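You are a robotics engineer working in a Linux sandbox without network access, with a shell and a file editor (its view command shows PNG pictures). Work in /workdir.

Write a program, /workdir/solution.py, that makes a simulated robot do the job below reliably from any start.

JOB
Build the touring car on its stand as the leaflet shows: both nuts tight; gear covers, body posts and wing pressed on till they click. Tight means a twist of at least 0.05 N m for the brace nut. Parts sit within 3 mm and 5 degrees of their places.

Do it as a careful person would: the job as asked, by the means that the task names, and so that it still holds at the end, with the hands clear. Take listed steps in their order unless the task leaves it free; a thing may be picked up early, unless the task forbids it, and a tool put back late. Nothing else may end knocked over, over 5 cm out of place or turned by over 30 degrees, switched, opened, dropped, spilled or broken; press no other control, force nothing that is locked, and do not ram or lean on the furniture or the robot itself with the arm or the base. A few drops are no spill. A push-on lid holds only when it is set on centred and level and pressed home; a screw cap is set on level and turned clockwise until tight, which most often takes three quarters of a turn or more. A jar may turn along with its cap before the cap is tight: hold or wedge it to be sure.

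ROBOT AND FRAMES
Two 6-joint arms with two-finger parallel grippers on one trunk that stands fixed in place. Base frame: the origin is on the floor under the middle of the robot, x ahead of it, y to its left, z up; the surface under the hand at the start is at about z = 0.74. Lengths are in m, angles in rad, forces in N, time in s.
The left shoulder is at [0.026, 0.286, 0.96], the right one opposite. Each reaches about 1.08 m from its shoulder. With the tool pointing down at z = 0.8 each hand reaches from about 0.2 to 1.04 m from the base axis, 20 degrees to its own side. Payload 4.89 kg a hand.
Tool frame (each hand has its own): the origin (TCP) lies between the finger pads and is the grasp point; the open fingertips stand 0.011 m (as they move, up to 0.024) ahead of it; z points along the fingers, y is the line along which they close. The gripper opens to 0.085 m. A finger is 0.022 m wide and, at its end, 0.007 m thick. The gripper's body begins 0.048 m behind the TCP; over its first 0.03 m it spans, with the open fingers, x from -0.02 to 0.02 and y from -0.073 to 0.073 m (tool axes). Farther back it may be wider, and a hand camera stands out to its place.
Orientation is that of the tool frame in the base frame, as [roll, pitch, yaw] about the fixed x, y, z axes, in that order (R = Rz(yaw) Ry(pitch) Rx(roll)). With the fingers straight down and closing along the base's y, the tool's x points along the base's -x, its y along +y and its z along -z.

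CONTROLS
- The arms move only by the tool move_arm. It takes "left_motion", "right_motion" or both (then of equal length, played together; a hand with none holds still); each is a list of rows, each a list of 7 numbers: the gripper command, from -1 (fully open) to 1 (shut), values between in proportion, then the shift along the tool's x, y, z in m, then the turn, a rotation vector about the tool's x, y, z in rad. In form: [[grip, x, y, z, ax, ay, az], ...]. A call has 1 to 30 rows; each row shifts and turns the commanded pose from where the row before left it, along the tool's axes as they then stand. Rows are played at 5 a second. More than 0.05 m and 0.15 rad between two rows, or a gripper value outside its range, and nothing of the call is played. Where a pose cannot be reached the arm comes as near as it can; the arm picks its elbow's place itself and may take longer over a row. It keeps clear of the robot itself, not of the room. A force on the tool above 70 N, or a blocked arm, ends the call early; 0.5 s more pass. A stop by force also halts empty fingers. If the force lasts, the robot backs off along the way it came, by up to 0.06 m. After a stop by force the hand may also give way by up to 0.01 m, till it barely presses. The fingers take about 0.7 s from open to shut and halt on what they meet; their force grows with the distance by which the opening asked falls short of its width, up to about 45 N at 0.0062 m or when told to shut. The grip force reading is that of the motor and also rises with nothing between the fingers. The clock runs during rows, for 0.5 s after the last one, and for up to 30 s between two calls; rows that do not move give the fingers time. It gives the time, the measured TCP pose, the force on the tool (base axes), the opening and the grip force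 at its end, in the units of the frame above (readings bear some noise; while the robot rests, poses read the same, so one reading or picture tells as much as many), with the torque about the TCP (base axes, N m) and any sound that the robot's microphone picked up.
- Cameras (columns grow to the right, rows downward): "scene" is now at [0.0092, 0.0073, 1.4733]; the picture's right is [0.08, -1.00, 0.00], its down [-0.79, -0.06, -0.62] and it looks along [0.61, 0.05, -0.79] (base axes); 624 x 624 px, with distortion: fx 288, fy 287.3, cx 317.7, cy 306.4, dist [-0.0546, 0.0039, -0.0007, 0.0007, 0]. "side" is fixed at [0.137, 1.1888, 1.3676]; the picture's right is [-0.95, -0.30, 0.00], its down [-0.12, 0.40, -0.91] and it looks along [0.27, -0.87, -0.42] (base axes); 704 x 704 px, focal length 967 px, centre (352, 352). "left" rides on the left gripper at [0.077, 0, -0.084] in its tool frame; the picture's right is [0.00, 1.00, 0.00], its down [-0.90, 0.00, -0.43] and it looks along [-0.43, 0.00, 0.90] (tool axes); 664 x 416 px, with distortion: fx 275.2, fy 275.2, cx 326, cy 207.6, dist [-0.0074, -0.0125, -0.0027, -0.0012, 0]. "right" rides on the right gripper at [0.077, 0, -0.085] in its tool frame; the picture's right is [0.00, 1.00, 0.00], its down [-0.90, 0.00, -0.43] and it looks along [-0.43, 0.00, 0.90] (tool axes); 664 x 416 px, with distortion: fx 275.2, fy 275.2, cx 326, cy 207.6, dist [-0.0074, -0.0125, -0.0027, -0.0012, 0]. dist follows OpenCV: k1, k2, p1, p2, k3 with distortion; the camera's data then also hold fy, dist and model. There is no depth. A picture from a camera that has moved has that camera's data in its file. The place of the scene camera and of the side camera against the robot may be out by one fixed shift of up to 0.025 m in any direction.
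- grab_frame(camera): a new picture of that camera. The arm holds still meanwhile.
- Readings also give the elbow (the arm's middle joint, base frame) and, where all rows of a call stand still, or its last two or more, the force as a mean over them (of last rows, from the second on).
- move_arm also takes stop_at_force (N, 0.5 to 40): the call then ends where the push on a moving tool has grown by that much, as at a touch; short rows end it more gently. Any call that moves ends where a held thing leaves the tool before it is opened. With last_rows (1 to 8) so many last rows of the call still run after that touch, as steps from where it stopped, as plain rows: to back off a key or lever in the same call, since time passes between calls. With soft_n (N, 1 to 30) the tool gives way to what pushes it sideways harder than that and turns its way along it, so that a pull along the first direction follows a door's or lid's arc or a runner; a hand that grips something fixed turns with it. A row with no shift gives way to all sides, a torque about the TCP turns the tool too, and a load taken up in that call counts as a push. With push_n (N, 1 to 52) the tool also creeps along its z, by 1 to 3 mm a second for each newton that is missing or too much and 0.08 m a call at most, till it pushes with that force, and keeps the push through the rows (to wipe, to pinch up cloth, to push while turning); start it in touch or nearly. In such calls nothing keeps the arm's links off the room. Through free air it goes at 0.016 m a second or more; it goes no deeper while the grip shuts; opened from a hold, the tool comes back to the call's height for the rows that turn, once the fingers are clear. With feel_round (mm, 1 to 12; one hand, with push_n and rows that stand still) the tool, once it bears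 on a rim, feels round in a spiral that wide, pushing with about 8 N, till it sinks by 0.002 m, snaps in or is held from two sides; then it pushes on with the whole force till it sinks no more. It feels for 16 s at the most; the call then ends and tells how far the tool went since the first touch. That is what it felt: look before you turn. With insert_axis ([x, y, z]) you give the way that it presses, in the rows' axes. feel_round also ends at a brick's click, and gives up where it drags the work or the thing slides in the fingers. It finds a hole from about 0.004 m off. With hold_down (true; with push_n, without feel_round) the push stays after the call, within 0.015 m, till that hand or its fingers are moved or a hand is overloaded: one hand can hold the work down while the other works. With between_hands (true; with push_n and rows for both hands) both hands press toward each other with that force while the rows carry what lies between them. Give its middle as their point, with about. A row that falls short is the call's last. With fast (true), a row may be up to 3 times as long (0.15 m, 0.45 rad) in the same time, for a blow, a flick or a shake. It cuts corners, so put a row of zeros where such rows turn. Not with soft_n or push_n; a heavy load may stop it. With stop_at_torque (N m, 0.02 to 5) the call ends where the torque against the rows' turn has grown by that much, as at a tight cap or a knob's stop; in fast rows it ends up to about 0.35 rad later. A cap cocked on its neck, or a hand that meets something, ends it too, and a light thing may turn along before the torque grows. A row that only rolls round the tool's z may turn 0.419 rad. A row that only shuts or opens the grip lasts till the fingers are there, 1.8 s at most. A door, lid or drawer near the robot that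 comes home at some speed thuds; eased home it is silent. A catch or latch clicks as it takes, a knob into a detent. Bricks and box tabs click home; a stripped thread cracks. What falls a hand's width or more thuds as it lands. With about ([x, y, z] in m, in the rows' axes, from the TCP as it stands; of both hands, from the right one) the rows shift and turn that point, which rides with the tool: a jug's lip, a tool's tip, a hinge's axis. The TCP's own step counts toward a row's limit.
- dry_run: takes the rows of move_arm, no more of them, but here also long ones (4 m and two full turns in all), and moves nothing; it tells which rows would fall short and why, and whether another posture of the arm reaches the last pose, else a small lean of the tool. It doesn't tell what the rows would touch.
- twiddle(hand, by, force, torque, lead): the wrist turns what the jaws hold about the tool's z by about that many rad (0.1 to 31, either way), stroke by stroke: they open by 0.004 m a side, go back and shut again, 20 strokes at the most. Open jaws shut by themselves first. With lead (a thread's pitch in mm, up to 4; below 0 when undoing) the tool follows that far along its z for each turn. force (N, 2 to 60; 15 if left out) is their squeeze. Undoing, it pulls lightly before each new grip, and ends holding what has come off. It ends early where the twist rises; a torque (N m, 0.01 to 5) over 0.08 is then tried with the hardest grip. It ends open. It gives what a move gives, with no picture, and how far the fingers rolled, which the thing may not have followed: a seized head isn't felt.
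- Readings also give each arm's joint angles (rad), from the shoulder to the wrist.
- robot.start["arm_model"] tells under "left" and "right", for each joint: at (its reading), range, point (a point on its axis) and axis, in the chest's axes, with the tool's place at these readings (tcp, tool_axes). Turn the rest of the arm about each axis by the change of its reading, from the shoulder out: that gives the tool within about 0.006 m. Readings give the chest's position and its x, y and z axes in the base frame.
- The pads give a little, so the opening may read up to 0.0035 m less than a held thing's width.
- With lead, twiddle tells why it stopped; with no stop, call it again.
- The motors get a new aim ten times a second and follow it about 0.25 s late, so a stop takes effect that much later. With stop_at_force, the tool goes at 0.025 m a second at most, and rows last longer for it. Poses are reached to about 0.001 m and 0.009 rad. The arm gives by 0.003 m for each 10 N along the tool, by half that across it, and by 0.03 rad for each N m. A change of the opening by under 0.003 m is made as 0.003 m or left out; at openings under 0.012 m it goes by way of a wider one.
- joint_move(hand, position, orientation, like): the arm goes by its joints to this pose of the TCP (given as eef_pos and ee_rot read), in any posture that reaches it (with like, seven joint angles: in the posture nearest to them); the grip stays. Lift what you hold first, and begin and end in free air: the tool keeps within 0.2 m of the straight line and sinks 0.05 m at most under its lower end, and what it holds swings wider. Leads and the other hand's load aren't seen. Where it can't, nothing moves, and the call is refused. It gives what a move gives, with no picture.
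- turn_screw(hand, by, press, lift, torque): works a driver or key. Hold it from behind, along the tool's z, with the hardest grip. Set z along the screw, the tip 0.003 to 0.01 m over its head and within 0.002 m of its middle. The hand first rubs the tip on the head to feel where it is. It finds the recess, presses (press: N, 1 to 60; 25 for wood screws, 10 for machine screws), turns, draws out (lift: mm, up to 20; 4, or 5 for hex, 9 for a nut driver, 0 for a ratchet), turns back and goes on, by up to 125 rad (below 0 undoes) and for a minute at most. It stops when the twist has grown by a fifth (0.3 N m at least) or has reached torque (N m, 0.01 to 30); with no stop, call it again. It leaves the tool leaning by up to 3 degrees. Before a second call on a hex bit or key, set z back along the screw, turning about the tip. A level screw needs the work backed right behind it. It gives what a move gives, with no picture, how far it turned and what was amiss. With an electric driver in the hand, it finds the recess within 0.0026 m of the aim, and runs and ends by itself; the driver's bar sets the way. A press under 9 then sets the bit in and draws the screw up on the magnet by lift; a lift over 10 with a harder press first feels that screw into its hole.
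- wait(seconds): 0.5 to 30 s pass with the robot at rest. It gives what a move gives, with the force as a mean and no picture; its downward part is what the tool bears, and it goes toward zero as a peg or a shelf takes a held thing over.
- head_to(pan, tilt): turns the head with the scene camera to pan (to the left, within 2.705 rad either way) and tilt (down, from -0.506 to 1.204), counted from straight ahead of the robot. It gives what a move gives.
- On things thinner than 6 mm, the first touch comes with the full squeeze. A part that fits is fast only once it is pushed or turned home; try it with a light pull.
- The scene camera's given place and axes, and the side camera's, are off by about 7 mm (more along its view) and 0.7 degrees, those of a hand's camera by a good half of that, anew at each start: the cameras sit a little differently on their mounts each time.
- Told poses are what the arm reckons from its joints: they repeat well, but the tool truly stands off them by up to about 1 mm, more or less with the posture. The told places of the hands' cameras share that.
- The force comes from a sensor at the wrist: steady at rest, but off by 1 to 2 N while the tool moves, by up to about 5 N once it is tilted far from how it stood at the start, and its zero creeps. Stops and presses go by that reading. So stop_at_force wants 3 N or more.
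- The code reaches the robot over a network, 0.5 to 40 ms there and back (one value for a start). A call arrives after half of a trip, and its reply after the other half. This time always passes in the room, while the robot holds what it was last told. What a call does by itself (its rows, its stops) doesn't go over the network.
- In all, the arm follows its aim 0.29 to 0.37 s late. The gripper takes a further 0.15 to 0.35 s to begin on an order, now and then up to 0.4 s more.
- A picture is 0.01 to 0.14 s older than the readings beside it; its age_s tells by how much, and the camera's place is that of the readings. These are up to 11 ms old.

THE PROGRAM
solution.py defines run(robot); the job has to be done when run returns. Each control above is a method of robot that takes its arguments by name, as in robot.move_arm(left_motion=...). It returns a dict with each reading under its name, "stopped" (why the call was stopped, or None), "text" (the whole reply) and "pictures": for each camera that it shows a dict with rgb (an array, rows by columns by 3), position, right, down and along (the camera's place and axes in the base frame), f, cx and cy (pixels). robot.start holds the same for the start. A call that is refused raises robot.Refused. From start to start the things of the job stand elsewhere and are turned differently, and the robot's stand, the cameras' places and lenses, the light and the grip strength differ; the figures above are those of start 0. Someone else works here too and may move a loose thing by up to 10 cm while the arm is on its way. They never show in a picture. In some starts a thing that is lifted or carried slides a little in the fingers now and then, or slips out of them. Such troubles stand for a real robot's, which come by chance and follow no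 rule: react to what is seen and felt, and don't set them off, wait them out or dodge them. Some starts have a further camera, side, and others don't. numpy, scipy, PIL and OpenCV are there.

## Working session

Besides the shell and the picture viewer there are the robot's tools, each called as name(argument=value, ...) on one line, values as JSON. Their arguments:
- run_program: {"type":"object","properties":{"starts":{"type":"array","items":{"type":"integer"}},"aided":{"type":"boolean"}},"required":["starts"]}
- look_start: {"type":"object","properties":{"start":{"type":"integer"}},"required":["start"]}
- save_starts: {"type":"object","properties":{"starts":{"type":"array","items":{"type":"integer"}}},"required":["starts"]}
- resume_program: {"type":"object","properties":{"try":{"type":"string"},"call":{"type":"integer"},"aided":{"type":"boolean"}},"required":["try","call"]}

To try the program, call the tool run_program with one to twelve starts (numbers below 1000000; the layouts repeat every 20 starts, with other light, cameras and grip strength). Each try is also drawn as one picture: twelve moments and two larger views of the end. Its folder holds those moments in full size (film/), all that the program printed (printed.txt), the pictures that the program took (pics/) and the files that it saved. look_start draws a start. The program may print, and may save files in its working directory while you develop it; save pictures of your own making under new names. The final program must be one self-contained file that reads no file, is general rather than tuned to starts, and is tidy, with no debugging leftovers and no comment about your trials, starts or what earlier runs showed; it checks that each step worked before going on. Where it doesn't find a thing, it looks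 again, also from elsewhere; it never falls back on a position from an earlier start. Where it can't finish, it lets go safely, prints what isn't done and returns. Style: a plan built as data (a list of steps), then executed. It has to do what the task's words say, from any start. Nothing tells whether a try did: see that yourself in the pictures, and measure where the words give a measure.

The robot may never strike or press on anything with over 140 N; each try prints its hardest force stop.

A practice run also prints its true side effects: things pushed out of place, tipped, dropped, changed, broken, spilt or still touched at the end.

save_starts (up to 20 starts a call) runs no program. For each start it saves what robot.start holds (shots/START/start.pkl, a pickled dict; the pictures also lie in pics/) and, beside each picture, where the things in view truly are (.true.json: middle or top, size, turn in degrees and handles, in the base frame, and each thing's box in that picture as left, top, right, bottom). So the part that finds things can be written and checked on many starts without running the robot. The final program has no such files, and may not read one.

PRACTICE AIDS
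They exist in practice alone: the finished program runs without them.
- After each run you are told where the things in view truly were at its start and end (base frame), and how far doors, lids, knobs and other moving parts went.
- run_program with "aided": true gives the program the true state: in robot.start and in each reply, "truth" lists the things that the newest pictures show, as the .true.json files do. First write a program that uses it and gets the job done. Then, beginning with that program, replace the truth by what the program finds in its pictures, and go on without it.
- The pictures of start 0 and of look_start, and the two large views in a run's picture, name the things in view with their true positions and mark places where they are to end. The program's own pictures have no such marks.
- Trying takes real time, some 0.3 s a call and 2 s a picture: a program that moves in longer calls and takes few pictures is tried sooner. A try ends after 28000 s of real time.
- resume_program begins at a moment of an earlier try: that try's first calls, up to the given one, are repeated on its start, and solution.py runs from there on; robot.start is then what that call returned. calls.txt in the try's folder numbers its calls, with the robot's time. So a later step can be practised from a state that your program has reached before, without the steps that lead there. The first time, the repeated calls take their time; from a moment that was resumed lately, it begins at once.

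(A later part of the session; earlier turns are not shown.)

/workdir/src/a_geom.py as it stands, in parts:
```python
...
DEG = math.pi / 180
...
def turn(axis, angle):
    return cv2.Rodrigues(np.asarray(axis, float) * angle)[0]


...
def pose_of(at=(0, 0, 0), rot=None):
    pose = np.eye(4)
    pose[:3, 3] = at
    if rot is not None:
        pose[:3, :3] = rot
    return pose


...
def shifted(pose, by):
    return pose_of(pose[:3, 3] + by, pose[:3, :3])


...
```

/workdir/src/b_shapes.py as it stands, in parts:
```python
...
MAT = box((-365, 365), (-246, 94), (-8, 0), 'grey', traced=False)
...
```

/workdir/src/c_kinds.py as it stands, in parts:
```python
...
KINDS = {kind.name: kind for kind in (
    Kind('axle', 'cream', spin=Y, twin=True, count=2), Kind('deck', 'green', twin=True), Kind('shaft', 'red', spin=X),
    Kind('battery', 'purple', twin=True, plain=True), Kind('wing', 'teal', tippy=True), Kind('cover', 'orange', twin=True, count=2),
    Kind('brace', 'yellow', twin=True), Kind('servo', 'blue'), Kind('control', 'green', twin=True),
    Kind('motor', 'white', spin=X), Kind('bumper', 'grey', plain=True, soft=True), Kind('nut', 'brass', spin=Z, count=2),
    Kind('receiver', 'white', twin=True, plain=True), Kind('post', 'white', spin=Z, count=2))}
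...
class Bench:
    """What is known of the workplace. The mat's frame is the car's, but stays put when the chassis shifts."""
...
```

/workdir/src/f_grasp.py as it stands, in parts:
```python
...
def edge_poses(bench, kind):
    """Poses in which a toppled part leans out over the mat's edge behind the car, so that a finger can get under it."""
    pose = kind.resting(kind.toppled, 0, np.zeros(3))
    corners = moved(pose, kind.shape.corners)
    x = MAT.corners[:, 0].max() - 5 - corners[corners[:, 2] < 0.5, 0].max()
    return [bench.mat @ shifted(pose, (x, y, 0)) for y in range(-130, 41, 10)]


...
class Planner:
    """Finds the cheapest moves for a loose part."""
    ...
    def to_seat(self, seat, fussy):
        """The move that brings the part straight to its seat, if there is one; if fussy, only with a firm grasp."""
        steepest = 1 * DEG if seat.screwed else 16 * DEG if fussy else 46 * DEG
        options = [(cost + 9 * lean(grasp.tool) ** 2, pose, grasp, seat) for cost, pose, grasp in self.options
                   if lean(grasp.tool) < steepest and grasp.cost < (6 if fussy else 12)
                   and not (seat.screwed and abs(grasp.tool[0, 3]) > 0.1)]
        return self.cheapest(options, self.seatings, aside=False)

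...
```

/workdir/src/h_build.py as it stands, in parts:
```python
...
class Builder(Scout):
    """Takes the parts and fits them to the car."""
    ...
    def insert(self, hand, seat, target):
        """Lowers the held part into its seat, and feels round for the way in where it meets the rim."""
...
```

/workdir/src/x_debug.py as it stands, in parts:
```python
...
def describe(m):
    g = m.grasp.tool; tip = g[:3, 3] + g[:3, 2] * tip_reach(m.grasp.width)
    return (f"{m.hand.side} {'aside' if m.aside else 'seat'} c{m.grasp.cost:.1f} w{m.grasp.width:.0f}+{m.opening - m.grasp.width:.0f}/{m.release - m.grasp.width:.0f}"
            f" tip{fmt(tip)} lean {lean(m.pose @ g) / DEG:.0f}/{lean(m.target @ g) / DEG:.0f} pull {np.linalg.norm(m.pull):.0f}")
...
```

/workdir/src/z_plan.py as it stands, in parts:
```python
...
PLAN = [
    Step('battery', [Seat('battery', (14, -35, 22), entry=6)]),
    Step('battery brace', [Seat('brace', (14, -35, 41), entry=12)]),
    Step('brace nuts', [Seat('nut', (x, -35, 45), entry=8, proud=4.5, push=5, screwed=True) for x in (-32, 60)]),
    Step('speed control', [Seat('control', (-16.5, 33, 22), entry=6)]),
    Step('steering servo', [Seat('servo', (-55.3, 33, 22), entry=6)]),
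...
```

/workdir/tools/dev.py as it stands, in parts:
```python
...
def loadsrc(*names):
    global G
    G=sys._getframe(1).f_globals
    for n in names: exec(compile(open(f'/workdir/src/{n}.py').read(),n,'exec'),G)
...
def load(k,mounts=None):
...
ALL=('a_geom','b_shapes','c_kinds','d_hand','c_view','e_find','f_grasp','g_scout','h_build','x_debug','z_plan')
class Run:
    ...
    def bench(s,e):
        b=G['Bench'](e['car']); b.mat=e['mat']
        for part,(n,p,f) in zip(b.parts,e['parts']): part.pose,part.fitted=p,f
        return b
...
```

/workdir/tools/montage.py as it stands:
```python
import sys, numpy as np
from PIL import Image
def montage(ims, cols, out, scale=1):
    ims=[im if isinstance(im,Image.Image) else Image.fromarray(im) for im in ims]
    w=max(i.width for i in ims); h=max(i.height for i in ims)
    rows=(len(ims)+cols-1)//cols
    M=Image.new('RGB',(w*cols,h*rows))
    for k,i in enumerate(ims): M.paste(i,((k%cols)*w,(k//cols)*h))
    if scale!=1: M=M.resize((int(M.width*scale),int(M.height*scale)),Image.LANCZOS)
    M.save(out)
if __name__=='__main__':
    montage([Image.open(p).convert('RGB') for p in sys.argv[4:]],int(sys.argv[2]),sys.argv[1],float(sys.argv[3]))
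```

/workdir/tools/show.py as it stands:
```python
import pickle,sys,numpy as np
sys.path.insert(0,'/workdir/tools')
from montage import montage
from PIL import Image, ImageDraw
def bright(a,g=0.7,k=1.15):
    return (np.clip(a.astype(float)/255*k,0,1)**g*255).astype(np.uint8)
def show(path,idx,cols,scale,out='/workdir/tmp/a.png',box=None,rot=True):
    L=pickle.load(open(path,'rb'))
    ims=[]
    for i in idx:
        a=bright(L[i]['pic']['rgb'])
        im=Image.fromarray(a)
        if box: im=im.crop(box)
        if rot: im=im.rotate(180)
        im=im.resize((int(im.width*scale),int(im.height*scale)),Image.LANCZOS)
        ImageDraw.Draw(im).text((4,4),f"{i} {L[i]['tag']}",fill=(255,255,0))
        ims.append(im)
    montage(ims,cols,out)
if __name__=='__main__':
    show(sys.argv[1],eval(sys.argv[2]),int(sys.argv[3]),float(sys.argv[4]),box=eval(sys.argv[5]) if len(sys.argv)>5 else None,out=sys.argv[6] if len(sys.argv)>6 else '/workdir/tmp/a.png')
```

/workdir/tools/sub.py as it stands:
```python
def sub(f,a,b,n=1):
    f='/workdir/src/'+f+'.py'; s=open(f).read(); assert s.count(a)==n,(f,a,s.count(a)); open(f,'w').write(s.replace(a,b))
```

```bash
cd /workdir && for s in 300 307 308 309; do echo "== $s"; awk '/TOPPLED/{f=1} f' runs/020_start$s/notes.txt | grep "located\|move \|!!\|gripped\|down\|felt\|laid" | head -24 | cut -c1-170; done
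```

```text
== 300
 210   478   located wing 0.74 ([220.2 -129.9 12.3] 49 85) (11.6 0.82)
 210   478   move right aside c2.9 w19+12/10 tip[0.4 0.0 6.0] lean 26/26 pull 0
 216   489 !! Trying again: the fingers met something at the wing.
 223   500   located wing 0.74 ([220.4 -130.2 12.7] 49 85) (0.48 0.00)
 223   500   move right aside c2.9 w19+12/10 tip[0.4 0.0 6.0] lean 26/26 pull 0
 230   516 !! Trying again: the fingers met something at the wing.
 238   532   located wing 0.71 ([220.2 -129.9 12.2] 49 85) (0.59 0.00)
 238   532   move right aside c5.1 w19+12/10 tip[-4.1 0.0 -2.1] lean 4/4 pull 0
 244   545 !! Trying again: the fingers met something at the wing.
 251   556   located wing 0.74 ([220.2 -129.8 12.5] 49 85) (0.24 0.00)
 251   556   move right aside c5.1 w19+12/10 tip[-4.1 0.0 -2.1] lean 4/4 pull 0
 258   572 !! Trying again: the fingers met something at the wing.
 266   585   located wing 0.73 ([220.4 -129.6 12.3] 49 85) (0.31 0.00)
 266   585   move right seat c7.4 w19+12/8 tip[-7.7 0.0 1.4] lean 4/45 pull 0
 272   598     gripped 18.7 of 18.8 off [0.1 0.1 -0.0] [0.1 -0.1 -0.1] [0.3 0.5 0.2]
 280   613     down -1.92 off [-0.1 -0.1 0.1] [0.7 0.7] [-0.2 0.8 1.4] 18.7
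== 307
 280   549   located wing 0.62 ([-224.8 -155.2 9.3] 25 92) (23.1 3.10)
 286   562   located wing 0.75 ([-224.8 -153.5 13.3] 49 -87) (4.38 3.14)
 286   562   move right aside c5.0 w19+12/10 tip[-1.3 0.0 -4.9] lean 4/4 pull 0
 294   585     gripped 18.7 of 18.8 off [0.1 -0.2 0.3] [-0.2 -0.1 0.1] [-1.0 0.2 0.3]
 305   607     laid ([349.2 40.2 14.1] 50 0)
 311   618   located wing 0.74 ([348.5 40.9 13.1] 49 0) (1.21 0.00)
 311   618   move right seat c3.9 w30+12/8 tip[4.8 0.0 25.5] lean 49/0 pull 0
 319   635     gripped 22.7 of 30.3 off [0.2 1.0 0.1] [0.1 -0.2 -0.1] [0.7 -0.1 2.4]
 320   637 !! Trying again: the fingers did not close well on the wing.
 327   651   located wing 0.75 ([347.1 40.7 13.3] 49 1) (1.39 0.01)
 327   651   move right seat c5.8 w30+12/8 tip[4.8 -22.0 25.5] lean 49/0 pull 0
 336   668     gripped 22.0 of 30.3 off [0.0 0.5 0.2] [0.0 0.0 -0.0] [0.5 0.4 1.5]
 337   669 !! Trying again: the fingers did not close well on the wing.
 344   684   located wing 0.76 ([345.7 40.3 13.1] 49 -4) (1.51 0.08)
 344   684   move right seat c5.8 w30+12/8 tip[4.8 22.0 25.5] lean 49/0 pull 0
 353   701     gripped 22.7 of 30.3 off [0.1 -0.0 -0.4] [-0.1 0.2 0.0] [1.1 -0.1 1.7]
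 354   702 !! Trying again: the fingers did not close well on the wing.
 360   713   located wing 0.73 ([343.9 40.7 13.5] 49 1) (1.87 0.08)
 360   713   move right seat c5.0 w30+12/8 tip[4.8 0.0 26.5] lean 49/0 pull 0
 368   732     gripped 22.3 of 30.3 off [0.2 0.3 0.4] [0.1 -0.1 0.1] [0.8 0.6 0.9]
 369   733 !! Trying again: the fingers did not close well on the wing.
 376   748   located wing 0.75 ([342.2 40.8 13.1] 49 2) (1.69 0.01)
 376   748   move right seat c7.4 w19+12/8 tip[-7.7 0.0 1.4] lean 4/45 pull 0
 385   765     gripped 18.7 of 18.8 off [-0.4 0.6 -0.7] [0.1 -0.0 -0.6] [-1.1 -0.1 0.5]
== 308
 281   680   located wing 0.76 ([222.4 -128.9 13.6] 54 88) (11.3 0.90)
 281   680   move right aside c2.9 w19+12/10 tip[0.4 0.0 6.0] lean 21/26 pull 0
 289   695     gripped 18.9 of 18.8 off [0.1 -0.2 0.2] [-0.0 0.2 -0.1] [-0.3 0.1 1.1]
 300   714     laid ([349.6 10.1 13.8] 49 0)
 308   728   located wing 0.75 ([347.7 10.6 12.2] 49 0) (1.92 0.00)
 308   728   move right seat c3.9 w30+12/8 tip[4.8 0.0 25.5] lean 49/0 pull 0
 316   746     gripped 22.4 of 30.3 off [0.2 0.6 -0.3] [-0.1 -0.0 -0.3] [-0.2 -1.5 0.2]
 317   748 !! Trying again: the fingers did not close well on the wing.
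 324   764   located wing 0.74 ([345.2 10.4 12.7] 49 -1) (2.62 0.01)
 324   764   move right seat c5.0 w30+12/8 tip[4.8 0.0 26.5] lean 49/0 pull 0
 333   784     gripped 22.7 of 30.3 off [-0.0 0.2 -0.1] [0.1 -0.1 -0.0] [0.0 -1.4 -0.8]
 334   786 !! Trying again: the fingers did not close well on the wing.
 342   798   located wing 0.75 ([343.5 10.5 12.3] 50 -1) (1.69 0.01)
 342   798   move right seat c5.0 w30+12/8 tip[4.8 0.0 26.5] lean 50/0 pull 0
 349   817     gripped 22.7 of 30.3 off [-0.3 0.0 -0.1] [-0.0 -0.0 -0.2] [0.3 -1.5 -0.7]
 350   818 !! Trying again: the fingers did not close well on the wing.
 357   834   located wing 0.75 ([341.2 10.6 12.6] 50 -1) (2.34 0.01)
 357   834   move right seat c6.8 w30+12/8 tip[4.8 22.0 26.5] lean 50/0 pull 0
 365   850     gripped 21.9 of 30.3 off [0.0 0.2 -0.2] [0.0 -0.1 -0.1] [0.8 -1.9 -0.8]
 366   852 !! Trying again: the fingers did not close well on the wing.
 373   868   located wing 0.76 ([339.3 10.9 13.3] 50 1) (1.99 0.06)
 373   868   move right seat c7.4 w19+12/8 tip[-7.7 0.0 1.4] lean 5/45 pull 0
 381   884     gripped 18.9 of 18.8 off [-0.4 0.4 0.3] [0.2 0.0 0.1] [-0.0 -0.1 0.3]
 389   897     down -3.31 off [0.1 -0.1 0.0] [-0.1 0.5] [-0.5 0.6 1.6] 18.9
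== 309
 255   568   located wing 0.62 ([-223.1 -160.5 10.5] 15 92) (27.8 3.11)
 261   580   located wing 0.77 ([-222.7 -156.4 12.5] 49 -88) (4.60 3.14)
 261   580   move right aside c5.1 w19+12/10 tip[-4.1 0.0 -2.1] lean 4/4 pull 0
 271   604     gripped 18.9 of 18.8 off [0.1 -0.3 0.8] [-0.1 -0.2 -0.2] [0.0 0.1 -0.5]
 282   626     laid ([348.9 40.3 13.7] 49 0)
 288   636   located wing 0.75 ([348.3 40.5 12.4] 49 0) (0.64 0.01)
 288   636   move right seat c3.9 w30+12/8 tip[4.8 0.0 25.5] lean 49/0 pull 0
 296   655     gripped 29.9 of 30.3 off [0.6 -0.1 -0.4] [0.1 -0.1 -0.2] [-0.2 -1.6 2.2]
 304   667     down -0.44 off [-0.1 0.4 0.1] [0.7 -0.2] [-0.2 0.3 0.8] 29.9
```

```bash
cd /workdir && for s in 300 305 307 308 309 310 316; do echo "== $s"; tail -14 runs/020_start$s/notes.txt | cut -c1-230; done
```

```text
== 300
 258   572 !! Trying again: the fingers met something at the wing.
 259   573 wing (152.2 0 51)
 266   585   located wing 0.73 ([220.4 -129.6 12.3] 49 85) (0.31 0.00)
 266   585   move right seat c7.4 w19+12/8 tip[-7.7 0.0 1.4] lean 4/45 pull 0
 270   594     before grasp (([0.1 -0.1 -0.0] 0.05 0.62 0.93) ([0.1 -0.1 -0.0] 0.05 0.62 0.93))
 272   598     gripped 18.7 of 18.8 off [0.1 0.1 -0.0] [0.1 -0.1 -0.1] [0.3 0.5 0.2]
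 275   601     load ([-0.6 0.2 0.0] 0.00) 0.43 331
 278   609     car [-0.5 0.5 0.4] [-0.0 -0.1 0.5] 0.45 90
 278   609     load ([0.2 0.0 0.0] 0.00) 0.44 332
 280   613     down -1.92 off [-0.1 -0.1 0.1] [0.7 0.7] [-0.2 0.8 1.4] 18.7
 289   626     car [0.3 1.6 -0.5] [0.5 -0.2 -0.3] 0.45 3806
 289   626     seated (([-0.5 -0.3 0.6] 0.45 0.49 0.90) ([-0.5 -0.3 0.6] 0.45 0.49 0.90))
 289   626 WING DONE
 289   626 cpu 76.0 real 1054.3
== 305
 524  1034 !! Trying again: the wing is not in its seat.
 524  1034 wing (152.2 0 51)
 532  1049   found wing 0.55 ([156.8 -21.2 35.0] 44 -6) 0
 538  1066   located wing 0.58 ([156.3 -21.3 35.1] 44 -6) (0.50 0.00)
 538  1066 !! Trying again: the fingers can not get at the wing.
 538  1066 wing (152.2 0 51)
 544  1079   located wing 0.60 ([156.4 -21.3 35.1] 43 -6) (0.07 0.00)
 544  1079   move right seat c10.5 w30+7/8 tip[4.8 21.3 29.1] lean 29/15 pull 18
 548  1089     before grasp (([0.1 -0.1 -0.0] 0.16 0.64 0.86) ([0.1 -0.1 -0.0] 0.16 0.64 0.86))
 551  1093     right (stopped in row 2 (right hand): the held thing left the tool; the commanded pose is now the measured one) [-0.0 3.1 1.1]
 551  1093     gripped 22.1 of 30.3 off [0.1 0.4 0.2] [-0.0 -0.1 0.1] [-0.0 3.1 1.1]
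 552  1095 !! Trying again: the fingers did not close well on the wing.
 552  1095 trouble it has failed too often
 552  1095 cpu 140.3 real 1612.8
== 307
 413   815   found wing 0.60 ([162.2 1.3 74.9] 44 -19) 0
 413   815   found bumper 0.29 ([-432.5 42.5 11.5] 34 7) 0
 419   836   located wing 0.70 ([162.1 1.3 75.2] 45 -19) (0.36 0.01)
 419   836   move right seat c3.1 w30+12/8 tip[4.8 -20.7 16.0] lean 32/15 pull 0
 423   846     before grasp (([-0.3 -0.3 -0.0] 0.31 0.48 0.93) ([-0.3 -0.3 -0.0] 0.31 0.48 0.93))
 427   852     gripped 29.9 of 30.3 off [-0.8 0.6 0.0] [0.1 -0.0 -0.2] [0.1 0.8 1.2]
 430   854     load ([0.1 0.0 0.0] 0.02) 0.33 111
 433   858     car [-0.0 -0.2 1.0] [0.0 0.1 -0.0] 0.55 2061
 433   858     load ([0.1 0.1 0.0] 0.01) 0.48 120
 435   862     down 0.18 off [0.1 0.0 0.2] [-0.3 0.2] [-0.8 0.6 1.0] 29.9
 444   876     car [0.4 -0.2 0.2] [-0.0 -0.0 -0.0] 0.48 3752
 444   876     seated (([-0.8 -0.1 -0.1] 0.42 0.48 0.93) ([-0.8 -0.1 -0.1] 0.43 0.48 0.93) ([-0.8 -1.7 -0.4] 0.63 0.40 0.90))
 444   876 WING DONE
 444   876 cpu 92.3 real 1351.4
== 308
 537  1185     gripped 18.9 of 18.8 off [0.1 -0.4 -0.3] [-0.2 0.1 0.1] [-0.1 -0.1 0.1]
 540  1188     load ([-0.2 -0.3 -0.0] 0.01) 0.41 371
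 543  1196     load ([-0.4 0.2 0.0] 0.00) 0.40 372
 548  1203     laid ([223.7 -140.6 22.9] 180 -90)
 548  1203 wing (152.2 0 51)
 555  1215   located wing 0.70 ([224.0 -142.2 20.6] 175 -91) (2.87 0.10)
 555  1215   move right aside c2.0 w19+12/10 tip[4.1 0.0 12.6] lean 40/45 pull 0
 560  1226     before grasp (([0.5 -0.0 0.0] 0.06 0.58 0.67) ([0.5 -0.0 0.0] 0.06 0.58 0.67))
 564  1231     gripped 18.9 of 18.8 off [0.4 0.2 0.6] [0.0 -0.1 0.1] [0.7 0.6 -0.7]
 567  1234     load ([-0.3 -0.1 -0.0] -0.00) 0.51 250
 570  1241     load ([-0.7 -0.1 -0.0] 0.00) 0.60 249
 575  1250     laid ([224.4 -132.0 18.6] 90 83)
 575  1250 trouble it has failed too often
 575  1250 cpu 218.8 real 2570.9
== 309
 282   626     laid ([348.9 40.3 13.7] 49 0)
 282   626 wing (152.2 0 51)
 288   636   located wing 0.75 ([348.3 40.5 12.4] 49 0) (0.64 0.01)
 288   636   move right seat c3.9 w30+12/8 tip[4.8 0.0 25.5] lean 49/0 pull 0
 292   648     before grasp (([-0.1 -0.5 -0.0] 0.31 0.61 0.94) ([-0.1 -0.5 -0.0] 0.30 0.61 0.94))
 296   655     gripped 29.9 of 30.3 off [0.6 -0.1 -0.4] [0.1 -0.1 -0.2] [-0.2 -1.6 2.2]
 299   657     load ([-0.1 0.1 0.0] 0.01) 0.65 147
 302   663     car [-0.3 -0.5 1.4] [-1.8 0.1 -0.5] 0.52 2313
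 302   663     load ([-0.0 0.2 0.0] 0.00) 0.60 145
 304   667     down -0.44 off [-0.1 0.4 0.1] [0.7 -0.2] [-0.2 0.3 0.8] 29.9
 312   680     car [0.6 -0.4 0.4] [-0.2 -0.3 -0.1] 0.51 3885
 312   680     seated (([-0.6 0.1 -0.3] 0.46 0.58 0.93) ([-0.6 0.1 -0.3] 0.38 0.58 0.93))
 312   680 WING DONE
 312   680 cpu 75.4 real 1208.4
== 310
 238   498 TOPPLED 20
 238   498 wing (152.2 0 51)
 247   517   located wing 0.71 ([-223.7 -142.2 18.3] 0 -90) (8.41 0.04)
 247   517   move right seat c3.1 w30+12/8 tip[4.8 22.0 20.0] lean 0/0 pull 0
 253   538     before grasp (([-0.7 -0.7 -0.0] 0.01 0.58 0.93) ([-0.7 -0.7 -0.0] 0.01 0.58 0.93))
 256   543     gripped 30.0 of 30.3 off [0.3 0.2 -0.1] [0.2 -0.1 0.2] [0.6 -1.2 1.2]
 259   545     load ([-0.3 0.0 0.0] -0.00) 0.63 191
 262   553     car [1.6 0.1 -1.4] [-0.1 -0.6 -0.8] 0.32 2076
 262   553     load ([-0.1 0.2 0.0] 0.01) 0.50 189
 264   557     down -0.92 off [-0.1 0.2 -0.2] [0.7 -0.1] [0.8 -1.7 3.4] 30.0
 273   571     car [0.6 -0.6 -1.4] [-1.6 -0.6 -0.5] 0.49 3702
 273   571     seated (([-0.1 -0.2 -0.4] 2.95 0.59 0.94) ([-0.1 -0.2 -0.4] 2.96 0.59 0.94) ([-0.1 -0.2 -0.4] 2.94 0.59 0.94))
 273   571 WING DONE
 273   571 cpu 69.6 real 969.6
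== 316
 276   621     gripped 30.0 of 30.3 off [0.0 0.3 0.4] [0.0 0.1 0.2] [3.9 -1.3 0.7]
 279   624     load ([0.1 -0.0 -0.0] -0.03) 0.68 190
 282   630     car [-1.2 0.9 -1.0] [0.5 1.6 1.0] 0.50 2131
 282   630     load ([0.2 0.2 0.0] 0.01) 0.47 192
 284   634     down 1.54 off [-0.1 0.2 -0.3] [-0.0 -0.9] [-0.1 -1.6 0.8] 30.0
 285   640     feel 3 5 [1.2 -6.2 -15.4] [0.1 -2.6 3.7] ( [0.0006, -0.0061, -0.0137]  it sank and bears again, or is held from two side)
 285   640     felt -13.2 off [-1.3 1.7 -0.5] [5.3 -0.8] 30.0
 287   642     car [3.5 -0.1 -0.2] [-0.0 0.2 -0.5] 0.52 2126
 287   642     load ([0.4 0.1 0.0] -0.00) 0.64 191
 289   647     down -1.40 off [-0.1 0.2 0.0] [0.6 0.0] [0.1 -0.6 1.8] 30.0
 298   661     car [0.1 0.3 0.5] [0.0 -0.2 -0.0] 0.51 3626
 298   661     seated (([-0.4 0.0 -0.4] 1.47 0.61 0.93) ([-0.4 0.0 -0.4] 1.46 0.61 0.93) ([-0.5 1.9 -0.3] 1.03 0.46 0.92))
 298   661 WING DONE
 298   661 cpu 67.8 real 1209.8
```

```bash
cd /workdir && awk '$1>=376 && $1<=420' runs/020_start307/notes.txt | cut -c1-230; echo; awk '$1>=373' runs/020_start308/notes.txt | grep -v "load\|before" | cut -c1-200 | head -70
```

```text
 376   748   located wing 0.75 ([342.2 40.8 13.1] 49 2) (1.69 0.01)
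 376   748   move right seat c7.4 w19+12/8 tip[-7.7 0.0 1.4] lean 4/45 pull 0
 381   759     before grasp (([-0.4 0.0 -0.0] 0.03 0.53 0.94) ([-0.4 0.0 -0.0] 0.03 0.53 0.94))
 385   765     gripped 18.7 of 18.8 off [-0.4 0.6 -0.7] [0.1 -0.0 -0.6] [-1.1 -0.1 0.5]
 388   767     load ([-0.2 -0.0 0.0] 0.00) 0.44 329
 391   774     car [0.9 0.6 -0.0] [-0.1 0.1 -0.1] 0.30 95
 391   774     load ([-0.1 -0.1 0.0] 0.00) 0.41 329
 393   776     down 13.3 off [-0.1 -0.0 0.3] [0.5 -0.7] [-0.6 0.8 0.7] 18.7
 394   780     feel 3 5 [0.8 -1.0 -6.3] [-0.6 -0.8 4.2] ( [-0.0001, -0.0012, -0.0059]  it sank and bears again, or is held from two side)
 394   780     felt 7.70 off [1.0 1.5 -1.1] [2.0 1.0] 18.7
 403   792     car [1.5 0.5 -0.1] [2.1 -0.4 -2.0] 0.47 3766
 403   792     seated (([-0.3 -0.0 0.3] 2.24 0.09 0.51) ([1.2 -0.1 4.8] 0.62 0.10 0.52) ([-0.6 -1.2 8.1] 0.76 0.10 0.49))
 403   792 !! Trying again: the wing is not in its seat.
 403   792 wing (152.2 0 51)
 413   815   found wing 0.60 ([162.2 1.3 74.9] 44 -19) 0
 413   815   found bumper 0.29 ([-432.5 42.5 11.5] 34 7) 0
 419   836   located wing 0.70 ([162.1 1.3 75.2] 45 -19) (0.36 0.01)
 419   836   move right seat c3.1 w30+12/8 tip[4.8 -20.7 16.0] lean 32/15 pull 0

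 373   868   located wing 0.76 ([339.3 10.9 13.3] 50 1) (1.99 0.06)
 373   868   move right seat c7.4 w19+12/8 tip[-7.7 0.0 1.4] lean 5/45 pull 0
 381   884     gripped 18.9 of 18.8 off [-0.4 0.4 0.3] [0.2 0.0 0.1] [-0.0 -0.1 0.3]
 387   893     car [2.6 1.3 0.1] [-0.0 -0.0 0.3] 0.14 79
 389   897     down -3.31 off [0.1 -0.1 0.0] [-0.1 0.5] [-0.5 0.6 1.6] 18.9
 398   909     car [-0.6 -1.0 -0.1] [-0.1 0.6 1.6] 0.10 3800
 398   909     seated (([0.3 0.3 1.8] 2.06 0.08 0.30) ([3.1 0.1 8.1] 2.12 0.11 0.28) ([2.4 2.2 7.3] 2.62 0.12 0.29))
 398   909 !! Trying again: the wing is not in its seat.
 398   909 wing (152.2 0 51)
 407   931   found wing 0.70 ([183.9 3.7 14.7] 170 -176) 0
 407   931   found bumper 0.21 ([308.5 -297.3 4.2] 90 118) 0
 412   944   located wing 0.73 ([183.7 3.7 16.0] 170 -176) (1.28 0.00)
 412   944   move right aside c1.8 w19+12/10 tip[-0.0 0.0 16.0] lean 10/0 pull 0
 419   963     gripped 18.9 of 18.8 off [0.1 -0.5 0.5] [0.1 -0.1 -0.2] [0.4 -0.1 0.1]
 431   986     laid ([224.2 -139.0 24.6] 180 90)
 431   986 wing (152.2 0 51)
 439   998   located wing 0.71 ([224.5 -145.7 19.0] 152 91) (6.76 0.49)
 439   998   move right aside c2.0 w19+12/10 tip[-1.9 0.0 14.5] lean 13/15 pull 0
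 447  1017     gripped 18.9 of 18.8 off [-0.1 -0.1 -0.0] [-0.3 0.1 -0.1] [-0.5 -0.4 0.5]
 458  1037     laid ([224.5 -140.9 21.9] 180 -90)
 458  1037 wing (152.2 0 51)
 466  1048   located wing 0.70 ([224.4 -141.8 20.3] 174 -90) (2.32 0.10)
 466  1048   move right aside c2.0 w19+12/10 tip[4.1 0.0 12.6] lean 39/45 pull 0
 472  1065     gripped 18.9 of 18.8 off [0.3 -0.5 -0.1] [0.0 -0.0 -0.1] [1.2 -0.5 0.1]
 483  1083     laid ([223.5 -132.1 17.6] 90 158)
 483  1083 wing (152.2 0 51)
 490  1094   located wing 0.76 ([223.3 -133.1 16.8] 90 157) (1.05 0.01)
 490  1094   move right seat c7.4 w19+12/8 tip[-7.7 0.0 1.4] lean 45/45 pull 0
 498  1109     gripped 18.9 of 18.8 off [0.2 0.4 0.4] [-0.1 -0.0 -0.0] [0.8 0.0 -0.5]
 504  1120     car [-0.5 1.2 0.8] [-0.0 -0.1 -0.6] 0.06 475
 506  1124     down -3.05 off [0.0 0.1 -0.0] [-0.0 -0.0] [0.1 0.5 1.5] 18.9
 515  1138     car [-0.0 -0.2 -1.0] [0.1 0.2 0.2] 0.07 2175
 515  1138     seated (([-0.3 0.2 -0.3] 0.83 0.11 0.21) ([-4.6 1.3 -1.0] 1.48 0.13 0.24) ([-0.5 1.2 -1.4] 1.92 0.11 0.22))
 515  1138 !! Trying again: the wing is not in its seat.
 515  1138 wing (152.2 0 51)
 523  1154   found wing 0.72 ([191.5 8.3 15.5] 169 168) 0
 529  1166   located wing 0.71 ([191.1 8.6 16.0] 169 168) (0.74 0.00)
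 529  1166   move right aside c1.8 w19+12/10 tip[-0.0 0.0 16.0] lean 11/0 pull 0
 537  1185     gripped 18.9 of 18.8 off [0.1 -0.4 -0.3] [-0.2 0.1 0.1] [-0.1 -0.1 0.1]
 548  1203     laid ([223.7 -140.6 22.9] 180 -90)
 548  1203 wing (152.2 0 51)
 555  1215   located wing 0.70 ([224.0 -142.2 20.6] 175 -91) (2.87 0.10)
 555  1215   move right aside c2.0 w19+12/10 tip[4.1 0.0 12.6] lean 40/45 pull 0
 564  1231     gripped 18.9 of 18.8 off [0.4 0.2 0.6] [0.0 -0.1 0.1] [0.7 0.6 -0.7]
 575  1250     laid ([224.4 -132.0 18.6] 90 83)
 575  1250 trouble it has failed too often
 575  1250 cpu 218.8 real 2570.9
```

```bash
cd /workdir && cat tmp/t13.py; cat tools/sub.py; cat tools/build.py
```

```text
import sys; sys.path.insert(0,'/workdir/tools')
from dev import *
loadsrc(*ALL)
M=pickle.load(open('data/mounts.pkl','rb'))
kind=KINDS['wing']; print(np.round(kind.ups,2),kind.toppled,kind.mass_point)
rng=np.random.default_rng(1)
for k in eval(sys.argv[1]):
  for up in [kind.ups[i] for i in eval(sys.argv[2])]:
    D=pickle.load(open(f'data/s{k}.pkl','rb'))
    class R: start=D['start']
    B=Builder(R); hands=B.hands; B.bench=bench=Bench(M[k]['leftcar']); bench.mat=pose_of(D['C'],turn(Z,-90*DEG))
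    for part,(n,p,sc) in zip(bench.parts,pickle.load(open(f'data/found{k}.pkl','rb'))): part.pose=p
    seats=[s for st in PLAN for s in st.seats]
    for seat in seats[:-2]:
        part=[p for p in bench.parts if p.kind is seat.kind and not p.fitted][0]; part.pose,part.fitted=pose_of(seat.at),True
    seat=seats[-2]; part=[p for p in bench.parts if p.kind is kind][0]
    while True:
        part.pose=kind.resting(up,rng.uniform(0,6.28),moved(bench.mat,[rng.uniform(-330,330),rng.uniform(-220,60),0]))
        if gap(kind.shape,part.pose,bench.things(but=part),5)>4 and (abs(where(bench,kind,part.pose)[0][0])>200 or where(bench,kind,part.pose)[0][1]<-100): break
    line=f'{k}: up {np.round(up,2)} {fmt(where(bench,kind,part.pose))}'
    for n in range(6):
        t=time.time()
        P=Planner(bench,hands,part); m=P.to_seat(seat,n<4) or P.aside() or P.to_seat(seat,False)
        if not m: line+=f'\n    FAIL {time.time()-t:.1f}s'; break
        line+=f"\n    {describe(m)} {time.time()-t:.1f}s"+(f" drop {lowest([(part.kind.shape,m.target)])-bench.mat[2,3]:.1f} {fmt(where(bench,kind,m.target))}" if m.aside else '')
        part.pose=shifted(m.target,(bench.mat[2,3]-lowest([(part.kind.shape,m.target)]))*Z)
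        if not m.aside: break
    print(line if len(sys.argv)>3 else (k,np.round(up,1).tolist(),n+1,'ok' if m and not m.aside else 'FAIL '+line),flush=True)
def sub(f,a,b,n=1):
    f='/workdir/src/'+f+'.py'; s=open(f).read(); assert s.count(a)==n,(f,a,s.count(a)); open(f,'w').write(s.replace(a,b))
import sys,re
final=len(sys.argv)>1
names=['a_geom','b_shapes','c_kinds','d_hand','c_view','e_find','f_grasp','g_scout','h_build']+([] if final else ['x_debug'])+['z_plan']
text='\n\n\n'.join(open(f'/workdir/src/{n}.py').read().strip('\n') for n in names)+'\n'
if final: text=''.join(l for l in text.splitlines(True) if '#dbg' not in l)
open('/workdir/solution.py','w').write(text)
compile(text,'solution.py','exec'); print(len(text.splitlines()),'lines')
```

```bash
cd /workdir && cat > tmp/t14.py <<'E'
import sys; sys.path.insert(0,'/workdir/tools')
from dev import *
loadsrc(*ALL)
M=pickle.load(open('data/mounts.pkl','rb'))
kind=KINDS['wing']
for k in eval(sys.argv[1]):
    D=pickle.load(open(f'data/s{k}.pkl','rb'))
    class R: start=D['start']
    B=Builder(R); hands=B.hands; B.bench=bench=Bench(M[k]['leftcar']); bench.mat=pose_of(D['C'],turn(Z,-90*DEG))
    for part,(n,p,sc) in zip(bench.parts,pickle.load(open(f'data/found{k}.pkl','rb'))): part.pose=p
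    seats=[s for st in PLAN for s in st.seats]
    for seat in seats[:-2]:
        part=[p for p in bench.parts if p.kind is seat.kind and not p.fitted][0]; part.pose,part.fitted=pose_of(seat.at),True
    seat=seats[-2]; part=[p for p in bench.parts if p.kind is kind][0]
    for dx in (2,1,0,-1,-2,-3):
        part.pose=edge_poses(bench,kind)[8]; part.pose=shifted(part.pose,bench.mat[:3,0]*dx)
        P=Planner(bench,hands,part); m=P.to_seat(seat,True)
        print(k,dx,describe(m) if m else None)
E
python - <<'E'
import sys; sys.path.insert(0,'/workdir/tools')
from sub import sub
sub('f_grasp',"(-46, 46), (21.5, 29))","(-46, 46), (21.5, 26))")
E
OMP_NUM_THREADS=1 python tmp/t14.py "[7]"
```

```text
7 2 right seat c4.5 w30+12/8 tip[4.8 22.0 21.0] lean 49/0 pull 0
7 1 right seat c5.8 w30+12/8 tip[4.8 22.0 22.5] lean 49/0 pull 0
7 0 None
7 -1 None
7 -2 None
7 -3 None
```

```bash
cd /workdir && python - <<'E'
import sys; sys.path.insert(0,'/workdir/tools')
from sub import sub
sub('f_grasp',"(-46, 46), (21.5, 26))","(-46, 46), (21.5, 28))")
sub('f_grasp',"x = MAT.corners[:, 0].max() - 5 - corners","x = MAT.corners[:, 0].max() - 2.5 - corners")
E
OMP_NUM_THREADS=1 python tmp/t14.py "[7,0]"; OMP_NUM_THREADS=1 python tmp/t13.py "[0,7]" "range(7)" v
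```

```text
7 2 right seat c3.9 w30+12/8 tip[4.8 22.0 22.0] lean 49/0 pull 0
7 1 right seat c3.9 w30+12/8 tip[4.8 22.0 22.0] lean 49/0 pull 0
7 0 right seat c3.9 w30+12/8 tip[4.8 22.0 22.0] lean 49/0 pull 0
7 -1 right seat c3.9 w30+12/8 tip[4.8 22.0 22.0] lean 49/0 pull 0
7 -2 right seat c4.5 w30+12/8 tip[4.8 22.0 23.0] lean 49/0 pull 0
7 -3 right seat c5.8 w30+12/8 tip[4.8 22.0 24.5] lean 49/0 pull 0
0 2 right seat c3.9 w30+12/8 tip[4.8 22.0 22.0] lean 49/0 pull 0
0 1 right seat c3.9 w30+12/8 tip[4.8 22.0 22.0] lean 49/0 pull 0
0 0 right seat c3.9 w30+12/8 tip[4.8 22.0 22.0] lean 49/0 pull 0
0 -1 right seat c3.9 w30+12/8 tip[4.8 22.0 22.0] lean 49/0 pull 0
0 -2 right seat c4.5 w30+12/8 tip[4.8 22.0 23.0] lean 49/0 pull 0
0 -3 right seat c5.8 w30+12/8 tip[4.8 22.0 24.5] lean 49/0 pull 0
[[ 0.    0.    1.  ]
 [-1.   -0.   -0.  ]
 [-0.    1.    0.  ]
 [ 0.    0.41  0.91]
 [ 0.18 -0.   -0.98]
 [ 1.   -0.    0.  ]
 [ 0.   -1.    0.  ]
 [-0.   -0.41  0.91]
 [-0.76  0.    0.65]] [-0.76  0.    0.65] [ 3.88  0.   23.68]
0: up [0. 0. 1.] ([297.4 -180.7 18.1] 0 -86)
    right seat c3.1 w30+12/8 tip[4.8 22.0 19.0] lean 0/0 pull 0 2.8s
0: up [-1. -0. -0.] ([-126.2 -107.4 16.3] 90 71)
    left aside c2.9 w19+12/10 tip[0.4 0.0 6.0] lean 15/26 pull 0 0.3s drop 0.0 ([351.8 -130.0 12.3] 49 0)
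    right seat c3.9 w30+12/8 tip[4.8 22.0 22.0] lean 49/0 pull 0 0.8s
0: up [-0.  1.  0.] ([192.4 -141.2 50.0] 90 -151)
    right aside c2.1 w30+12/10 tip[4.8 -3.4 23.1] lean 45/45 pull 0 0.2s drop 0.0 ([13.4 -189.6 18.2] 3 -135)
    left seat c3.1 w30+12/8 tip[4.8 22.0 19.0] lean 2/0 pull 0 3.5s
0: up [0.   0.41 0.91] ([-239.4 -108.9 20.4] 24 -107)
    left seat c3.0 w30+12/8 tip[4.8 21.5 18.9] lean 9/15 pull 0 1.3s
0: up [ 0.18 -0.   -0.98] ([210.9 -28.7 15.0] 170 -37)
    right aside c1.8 w19+12/10 tip[-0.0 0.0 16.0] lean 10/0 pull 0 0.8s drop 0.0 ([12.9 -189.0 18.1] 180 180)
    left aside c2.0 w19+12/10 tip[4.1 0.0 12.6] lean 45/45 pull 0 0.4s drop 0.0 ([21.7 -189.0 16.3] 90 0)
    left aside c2.9 w19+12/10 tip[0.4 0.0 6.0] lean 15/26 pull 0 0.2s drop 0.0 ([351.8 -130.0 12.3] 49 0)
    right seat c3.9 w30+12/8 tip[4.8 22.0 22.0] lean 49/0 pull 0 0.7s
0: up [ 1. -0.  0.] ([170.9 -160.5 16.3] 90 178)
    right aside c4.2 w19+7/10 tip[4.0 0.0 18.0] lean 45/45 pull 0 0.6s drop 0.0 ([15.1 -161.0 18.1] 180 0)
    left aside c2.0 w19+12/10 tip[4.1 0.0 12.6] lean 45/45 pull 0 0.4s drop 0.0 ([21.7 -189.0 16.3] 90 0)
    left aside c2.9 w19+12/10 tip[0.4 0.0 6.0] lean 15/26 pull 0 0.2s drop 0.0 ([351.8 -130.0 12.3] 49 0)
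    right seat c3.9 w30+12/8 tip[4.8 22.0 22.0] lean 49/0 pull 0 0.7s
0: up [ 0. -1.  0.] ([-284.6 6.2 50.0] 90 29)
    left aside c2.0 w30+12/10 tip[4.8 6.3 23.0] lean 45/45 pull 0 0.2s drop 0.0 ([14.6 -160.4 18.2] 2 45)
    left seat c3.1 w30+12/8 tip[4.8 22.0 19.0] lean 2/0 pull 0 2.4s
7: up [0. 0. 1.] ([27.9 -165.6 18.1] 0 -147)
    right seat c3.1 w30+12/8 tip[4.8 22.0 19.0] lean 0/0 pull 0 2.4s
7: up [-1. -0. -0.] ([220.9 -11.2 16.3] 90 -59)
    right aside c2.9 w19+12/10 tip[0.4 0.0 6.0] lean 15/26 pull 0 0.2s drop 0.0 ([351.8 -130.0 12.3] 49 0)
    right seat c3.9 w30+12/8 tip[4.8 22.0 22.0] lean 49/0 pull 0 0.7s
7: up [-0.  1.  0.] ([-30.7 -122.5 50.0] 90 -139)
    left aside c2.0 w30+12/10 tip[4.8 -6.3 23.0] lean 45/45 pull 0 0.3s drop 0.0 ([-28.0 -210.8 18.2] 2 -90)
    right seat c3.1 w30+12/8 tip[4.8 22.0 19.0] lean 2/0 pull 0 1.5s
7: up [0.   0.41 0.91] ([2.2 -196.4 20.4] 24 -22)
    right seat c3.1 w30+12/8 tip[4.8 22.0 19.0] lean 24/0 pull 0 1.6s
7: up [ 0.18 -0.   -0.98] ([188.2 -137.4 15.0] 170 92)
    right aside c1.8 w19+12/10 tip[-0.0 0.0 16.0] lean 10/0 pull 0 0.6s drop 0.0 ([-28.8 -195.2 18.1] 180 135)
    right aside c2.0 w19+12/10 tip[4.1 0.0 12.6] lean 45/45 pull 0 0.4s drop 0.0 ([-21.7 -161.0 16.3] 90 180)
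    right aside c2.9 w19+12/10 tip[0.4 0.0 6.0] lean 15/26 pull 0 0.2s drop 0.0 ([351.8 -130.0 12.3] 49 0)
    right seat c3.9 w30+12/8 tip[4.8 22.0 22.0] lean 49/0 pull 0 0.6s
7: up [ 1. -0.  0.] ([23.2 -177.5 16.3] 90 7)
    right aside c2.7 w19+12/10 tip[-1.6 0.0 15.2] lean 45/45 pull 0 0.5s drop 0.0 ([-27.2 -189.8 18.1] 180 -45)
    left aside c3.0 w19+12/10 tip[5.6 0.0 5.6] lean 45/45 pull 0 0.5s drop 0.0 ([-37.5 -186.5 16.3] 90 135)
    right aside c2.9 w19+12/10 tip[0.4 0.0 6.0] lean 15/26 pull 0 0.3s drop 0.0 ([351.8 -130.0 12.3] 49 0)
    right seat c3.9 w30+12/8 tip[4.8 22.0 22.0] lean 49/0 pull 0 0.7s
7: up [ 0. -1.  0.] ([-58.5 -137.7 50.0] 90 77)
    left aside c3.2 w30+12/10 tip[4.8 -11.2 23.6] lean 45/45 pull 0 0.2s drop 0.0 ([-28.0 -210.8 18.2] 2 -90)
    right seat c3.1 w30+12/8 tip[4.8 22.0 19.0] lean 2/0 pull 0 1.4s
```

```bash
cd /workdir && awk '$1>=955 && $1<=1060' runs/019_start214/notes.txt | cut -c1-200; echo; awk '$1>=625 && $1<=660' runs/019_start217/notes.txt | cut -c1-200; echo; awk '$1>=560 && $1<=700' runs/019_start214/notes.txt | grep -v "car \|load" | cut -c1-200
```

```text
 956  2263     car [-0.3 -0.1 -1.8] [-0.0 -0.1 -0.0] 0.45 539
 956  2263     load ([-0.2 -0.0 -0.0] -0.00) 0.57 90
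 958  2266     down 0.80 off [0.1 0.2 0.3] [0.0 -0.4] [-1.3 -1.2 1.8]
 967  2280     car [-0.4 0.2 0.1] [-0.1 0.2 0.0] 0.45 1755
 967  2280     seated (([0.3 -0.5 0.8] 0.72 0.59 0.72) ([0.3 -0.5 0.8] 0.72 0.59 0.72) ([0.3 -0.5 0.8] 0.72 0.59 0.72))
 967  2280 post (131 0 64.5)
 974  2294   located post 0.74 ([319.2 -136.3 6.6] 90 -15) (0.89 0.00)
 974  2294   move right aside c6.6 w13+12/10 tip[2.1 0.0 10.8] lean 45/45 pull 0
 979  2306     before grasp (([3.3 -0.2 0.0] 0.21 0.53 0.79) ([3.5 -0.3 0.0] 0.20 0.54 0.80))
 979  2306 !! Trying again: the post is no longer where it was.
 980  2308 post (131 0 64.5)
 988  2323   located post 0.74 ([319.2 -136.3 6.7] 90 -15) (0.12 0.00)
 988  2323   move right aside c6.6 w13+12/10 tip[2.1 0.0 10.8] lean 45/45 pull 0
 993  2336     before grasp (([3.2 -0.5 0.0] 0.68 0.49 0.76) ([3.9 -0.7 -0.0] 0.69 0.52 0.78))
 993  2336 !! Trying again: the post is no longer where it was.
 994  2337 post (131 0 64.5)
1002  2353   located post 0.73 ([319.3 -136.3 6.2] 90 -15) (0.50 0.00)
1002  2353   move right aside c8.9 w13+12/10 tip[3.2 0.0 11.9] lean 45/45 pull 0
1007  2365     before grasp (([4.2 -0.6 0.0] 0.52 0.46 0.78) ([5.2 -0.9 -0.0] 0.01 0.51 0.81))
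1007  2365 !! Trying again: the post is no longer where it was.
1008  2366 post (131 0 64.5)
1016  2382   located post 0.74 ([319.1 -136.5 6.8] 90 -15) (0.64 0.00)
1016  2382   move right aside c6.6 w13+12/10 tip[2.1 0.0 10.8] lean 45/45 pull 0
1021  2394     before grasp (([2.2 -0.3 0.0] 0.65 0.55 0.77) ([2.6 -0.4 -0.0] 0.47 0.56 0.77))
1024  2399     gripped 12.7 of 13.0 off [0.1 -0.3 0.1] [0.0 -0.2 0.1] [-2.0 -2.0 1.4]
1027  2401     load ([-1.4 -0.0 -0.0] -0.00) 0.48 87
1028  2408     right (heard: thud stopped in row 28 (right hand): the held thing left the tool; the commanded pose is now the measured one) [1.3 -1.4 2.0]
1028  2408 !! Trying again: the post slipped out of the fingers.
1028  2408 post (131 0 64.5)
1037  2426   found post 0.72 ([-25.2 -195.4 15.4] 0 92) 0
1044  2437   located post 0.69 ([-25.4 -195.4 15.8] 0 93) (0.39 0.00)
1044  2437   move right seat c1.8 w13+12/8 tip[0.0 0.0 3.0] lean 0/0 pull 0
1049  2450     before grasp (([-0.2 -0.1 -0.0] 0.00 0.49 0.70) ([-0.2 -0.1 -0.0] 0.00 0.49 0.70))
1053  2456     gripped 12.7 of 13.0 off [-0.5 0.0 -0.4] [0.1 0.0 -0.0] [-1.3 -1.3 1.2]
1056  2458     load ([-0.2 0.1 0.0] -0.00) 0.44 90
1060  2468     car [0.4 -0.3 0.4] [0.2 0.1 0.2] 0.47 220
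1060  2468     load ([-0.2 -0.1 0.0] -0.00) 0.46 89

 630  1620   located post 0.69 ([379.1 -129.3 -0.4] 90 24) (0.93 0.01)
 630  1620   move right aside c7.8 w32+12/10 tip[-0.0 0.0 16.0] lean 15/15 pull 0
 635  1631     before grasp (([-0.1 -0.0 -0.0] 0.60 0.70 0.81) ([-0.1 -0.0 -0.0] 0.60 0.70 0.81))
 639  1637     gripped 24.0 of 32 off [0.5 0.6 0.1] [0.0 0.2 0.2] [0.2 -1.7 1.1]
 640  1639 !! Trying again: the fingers did not close well on the post.
 641  1641 post (131 0 64.5)
 649  1655   located post 0.77 ([381.8 -131.4 -0.2] 90 15) (3.47 0.17)
 649  1655   move right aside c8.9 w13+4/10 tip[3.2 0.0 11.9] lean 45/45 pull 0
 654  1667     before grasp (([0.3 0.0 0.0] 0.29 0.49 0.63) ([5.7 2.1 -0.0] 0.31 0.26 0.66))
 658  1673     gripped 12.7 of 13.0 off [-0.4 -0.5 0.5] [-0.3 0.0 -0.1] [1.2 0.8 0.7]

 561  1432   located cover 0.72 ([-363.9 35.5 7.8] 0 -128) (0.54 0.00)
 561  1432   move left seat c1.3 w40+12/8 tip[0.0 0.0 3.5] lean 0/0 pull 0
 566  1442     before grasp (([-0.1 -0.4 -0.0] 0.06 0.71 0.94) ([-0.1 -0.4 -0.0] 0.06 0.71 0.94))
 568  1446     gripped 39.5 of 40 off [0.2 0.4 0.2] [-0.0 -0.1 0.2] [-0.3 1.1 0.9]
 572  1450     left (stopped in row 7 (left hand): the held thing left the tool; the commanded pose is now the measured one) [-1.3 0.8 0.8]
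 572  1450 !! Trying again: the cover slipped out of the fingers.
 572  1450 cover (-100 0 46.8)
 581  1469   found cover 0.67 ([-390.1 62.0 2.0] 0 -104) 0
 588  1481   located cover 0.65 ([-389.5 60.6 4.5] 9 -105) (2.88 0.15)
 588  1481   move left seat c1.3 w40+12/8 tip[0.0 0.0 3.5] lean 9/0 pull 0
 593  1491     before grasp (([-0.0 0.2 0.0] 0.05 0.65 0.86) ([-0.0 0.2 0.0] 0.05 0.65 0.86))
 596  1496     gripped 39.5 of 40 off [0.3 -0.5 -0.5] [0.0 -0.3 0.2] [-0.7 1.0 1.2]
 604  1509     down 6.98 off [0.2 -0.0 -0.0] [0.3 -0.4] [-0.4 1.2 1.9]
 605  1526     feel 3 8 [-4.2 -3.2 -0.2] [-1.2 0.2 8.4] ( [-0.0043, -0.0031, 0.0])
 605  1526     felt 6.79 off [0.7 -0.3 -1.2] [3.4 -4.4]
 608  1528     left (stopped in row 2 (left hand): the force on the tool changed by as much as was asked; the commanded pose now lies on the row's line, as far along as the tool got) [0.4 1.5 1.2]
 609  1529     down 6.52 off [-0.3 0.1 -0.3] [3.0 -5.1] [-0.1 1.6 1.2]
 610  1546     feel 4 8 [-1.2 -1.4 -0.3] [-0.8 0.4 8.6] ( [-0.001, -0.0011, 0.0002])
 610  1546     felt 6.23 off [-0.5 0.0 0.4] [4.4 -6.4]
 614  1550     down 6.07 off [0.2 0.4 -0.0] [0.6 -0.7] [-1.0 1.1 1.3]
 615  1562     feel 5 8 [-8.7 -6.1 -0.3] [-0.1 0.3 8.4] ( [-0.0088, -0.0063, -0.0001])
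 615  1562     felt 5.81 off [1.1 0.4 -1.2] [6.8 -8.9]
 616  1563 !! Trying again: the cover does not go into its seat.
 622  1574     left (stopped in row 4 (left hand): the force on the tool changed by as much as was asked; the commanded pose now lies on the row's line, as far along as the tool got) [-0.6 1.0 1.5]
 625  1578     laid ([-43.7 -223.3 11.5] 1 0)
 625  1578 cover (-100 0 46.8)
 633  1598   located cover 0.71 ([-44.5 -223.5 7.3] 0 180) (1.04 0.01)
 633  1598   move right seat c1.3 w40+12/8 tip[0.0 0.0 3.5] lean 0/0 pull 0
 638  1609     before grasp (([-0.1 -0.0 -0.0] 0.09 0.67 0.79) ([-0.1 -0.0 -0.0] 0.09 0.67 0.79))
 642  1615     gripped 39.5 of 40 off [0.2 -0.4 0.6] [0.0 0.2 -0.1] [-1.0 -0.5 0.5]
 650  1628     down 7.41 off [0.1 0.1 0.0] [-0.1 0.2] [0.2 -0.9 1.8]
 651  1645     feel 3 8 [-3.7 0.0 -0.2] [-0.9 -1.0 8.0] ( [-0.0036, -0.0001, -0.0001])
 651  1645     felt 7.22 off [-0.2 0.1 -1.7] [-0.1 -3.4]
 654  1647     right (stopped in row 1 (right hand): the force on the tool changed by as much as was asked; the commanded pose now lies on the row's line, as far along as the tool got) [-0.8 -1.4 1.5]
 655  1648     down 7.53 off [0.2 0.0 -0.1] [-0.3 -3.1] [-0.4 -1.1 0.8]
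 656  1664     feel 4 8 [-6.4 -10.0 -0.4] [-0.9 -1.9 7.9] ( [-0.0064, -0.0098, -0.0003])
 656  1664     felt 7.26 off [-0.6 0.4 0.0] [9.5 -9.1]
 659  1666     right (stopped in row 3 (right hand): the force on the tool changed by as much as was asked; the commanded pose now lies on the row's line, as far along as the tool got) [0.2 -0.7 1.5]
 660  1667     down 7.60 off [0.0 0.2 -0.1] [7.7 -9.6] [-0.3 -0.6 1.1]
 661  1684     feel 5 8 [-4.3 4.6 -0.5] [-1.0 -1.4 8.0] ( [-0.0043, 0.0046, -0.0002])
 661  1684     felt 7.06 off [0.0 -0.1 -0.3] [3.3 -13.9]
 662  1685 !! Trying again: the cover does not go into its seat.
 668  1695     right (stopped in row 4 (right hand): the force on the tool changed by as much as was asked; the commanded pose now lies on the row's line, as far along as the tool got) [-0.8 -1.1 0.5]
 671  1700     laid ([-41.9 -219.3 11.8] 0 0)
 671  1700 cover (-100 0 46.8)
 679  1713   located cover 0.70 ([-41.9 -218.3 6.7] 180 0) (0.99 3.14)
 679  1713   move right aside c3.1 w52+12/10 tip[0.0 -10.7 3.4] lean 45/45 pull 0
 683  1724     before grasp (([0.7 0.0 -0.0] 1.55 0.38 0.74) ([0.7 0.0 -0.0] 1.55 0.38 0.74))
 687  1730     gripped 51.5 of 52 off [-0.2 -0.3 0.4] [0.1 0.0 -0.2] [-0.4 -0.8 2.6]
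 698  1747     laid ([-41.7 -219.8 25.8] 90 0)
 698  1747 cover (-100 0 46.8)
```

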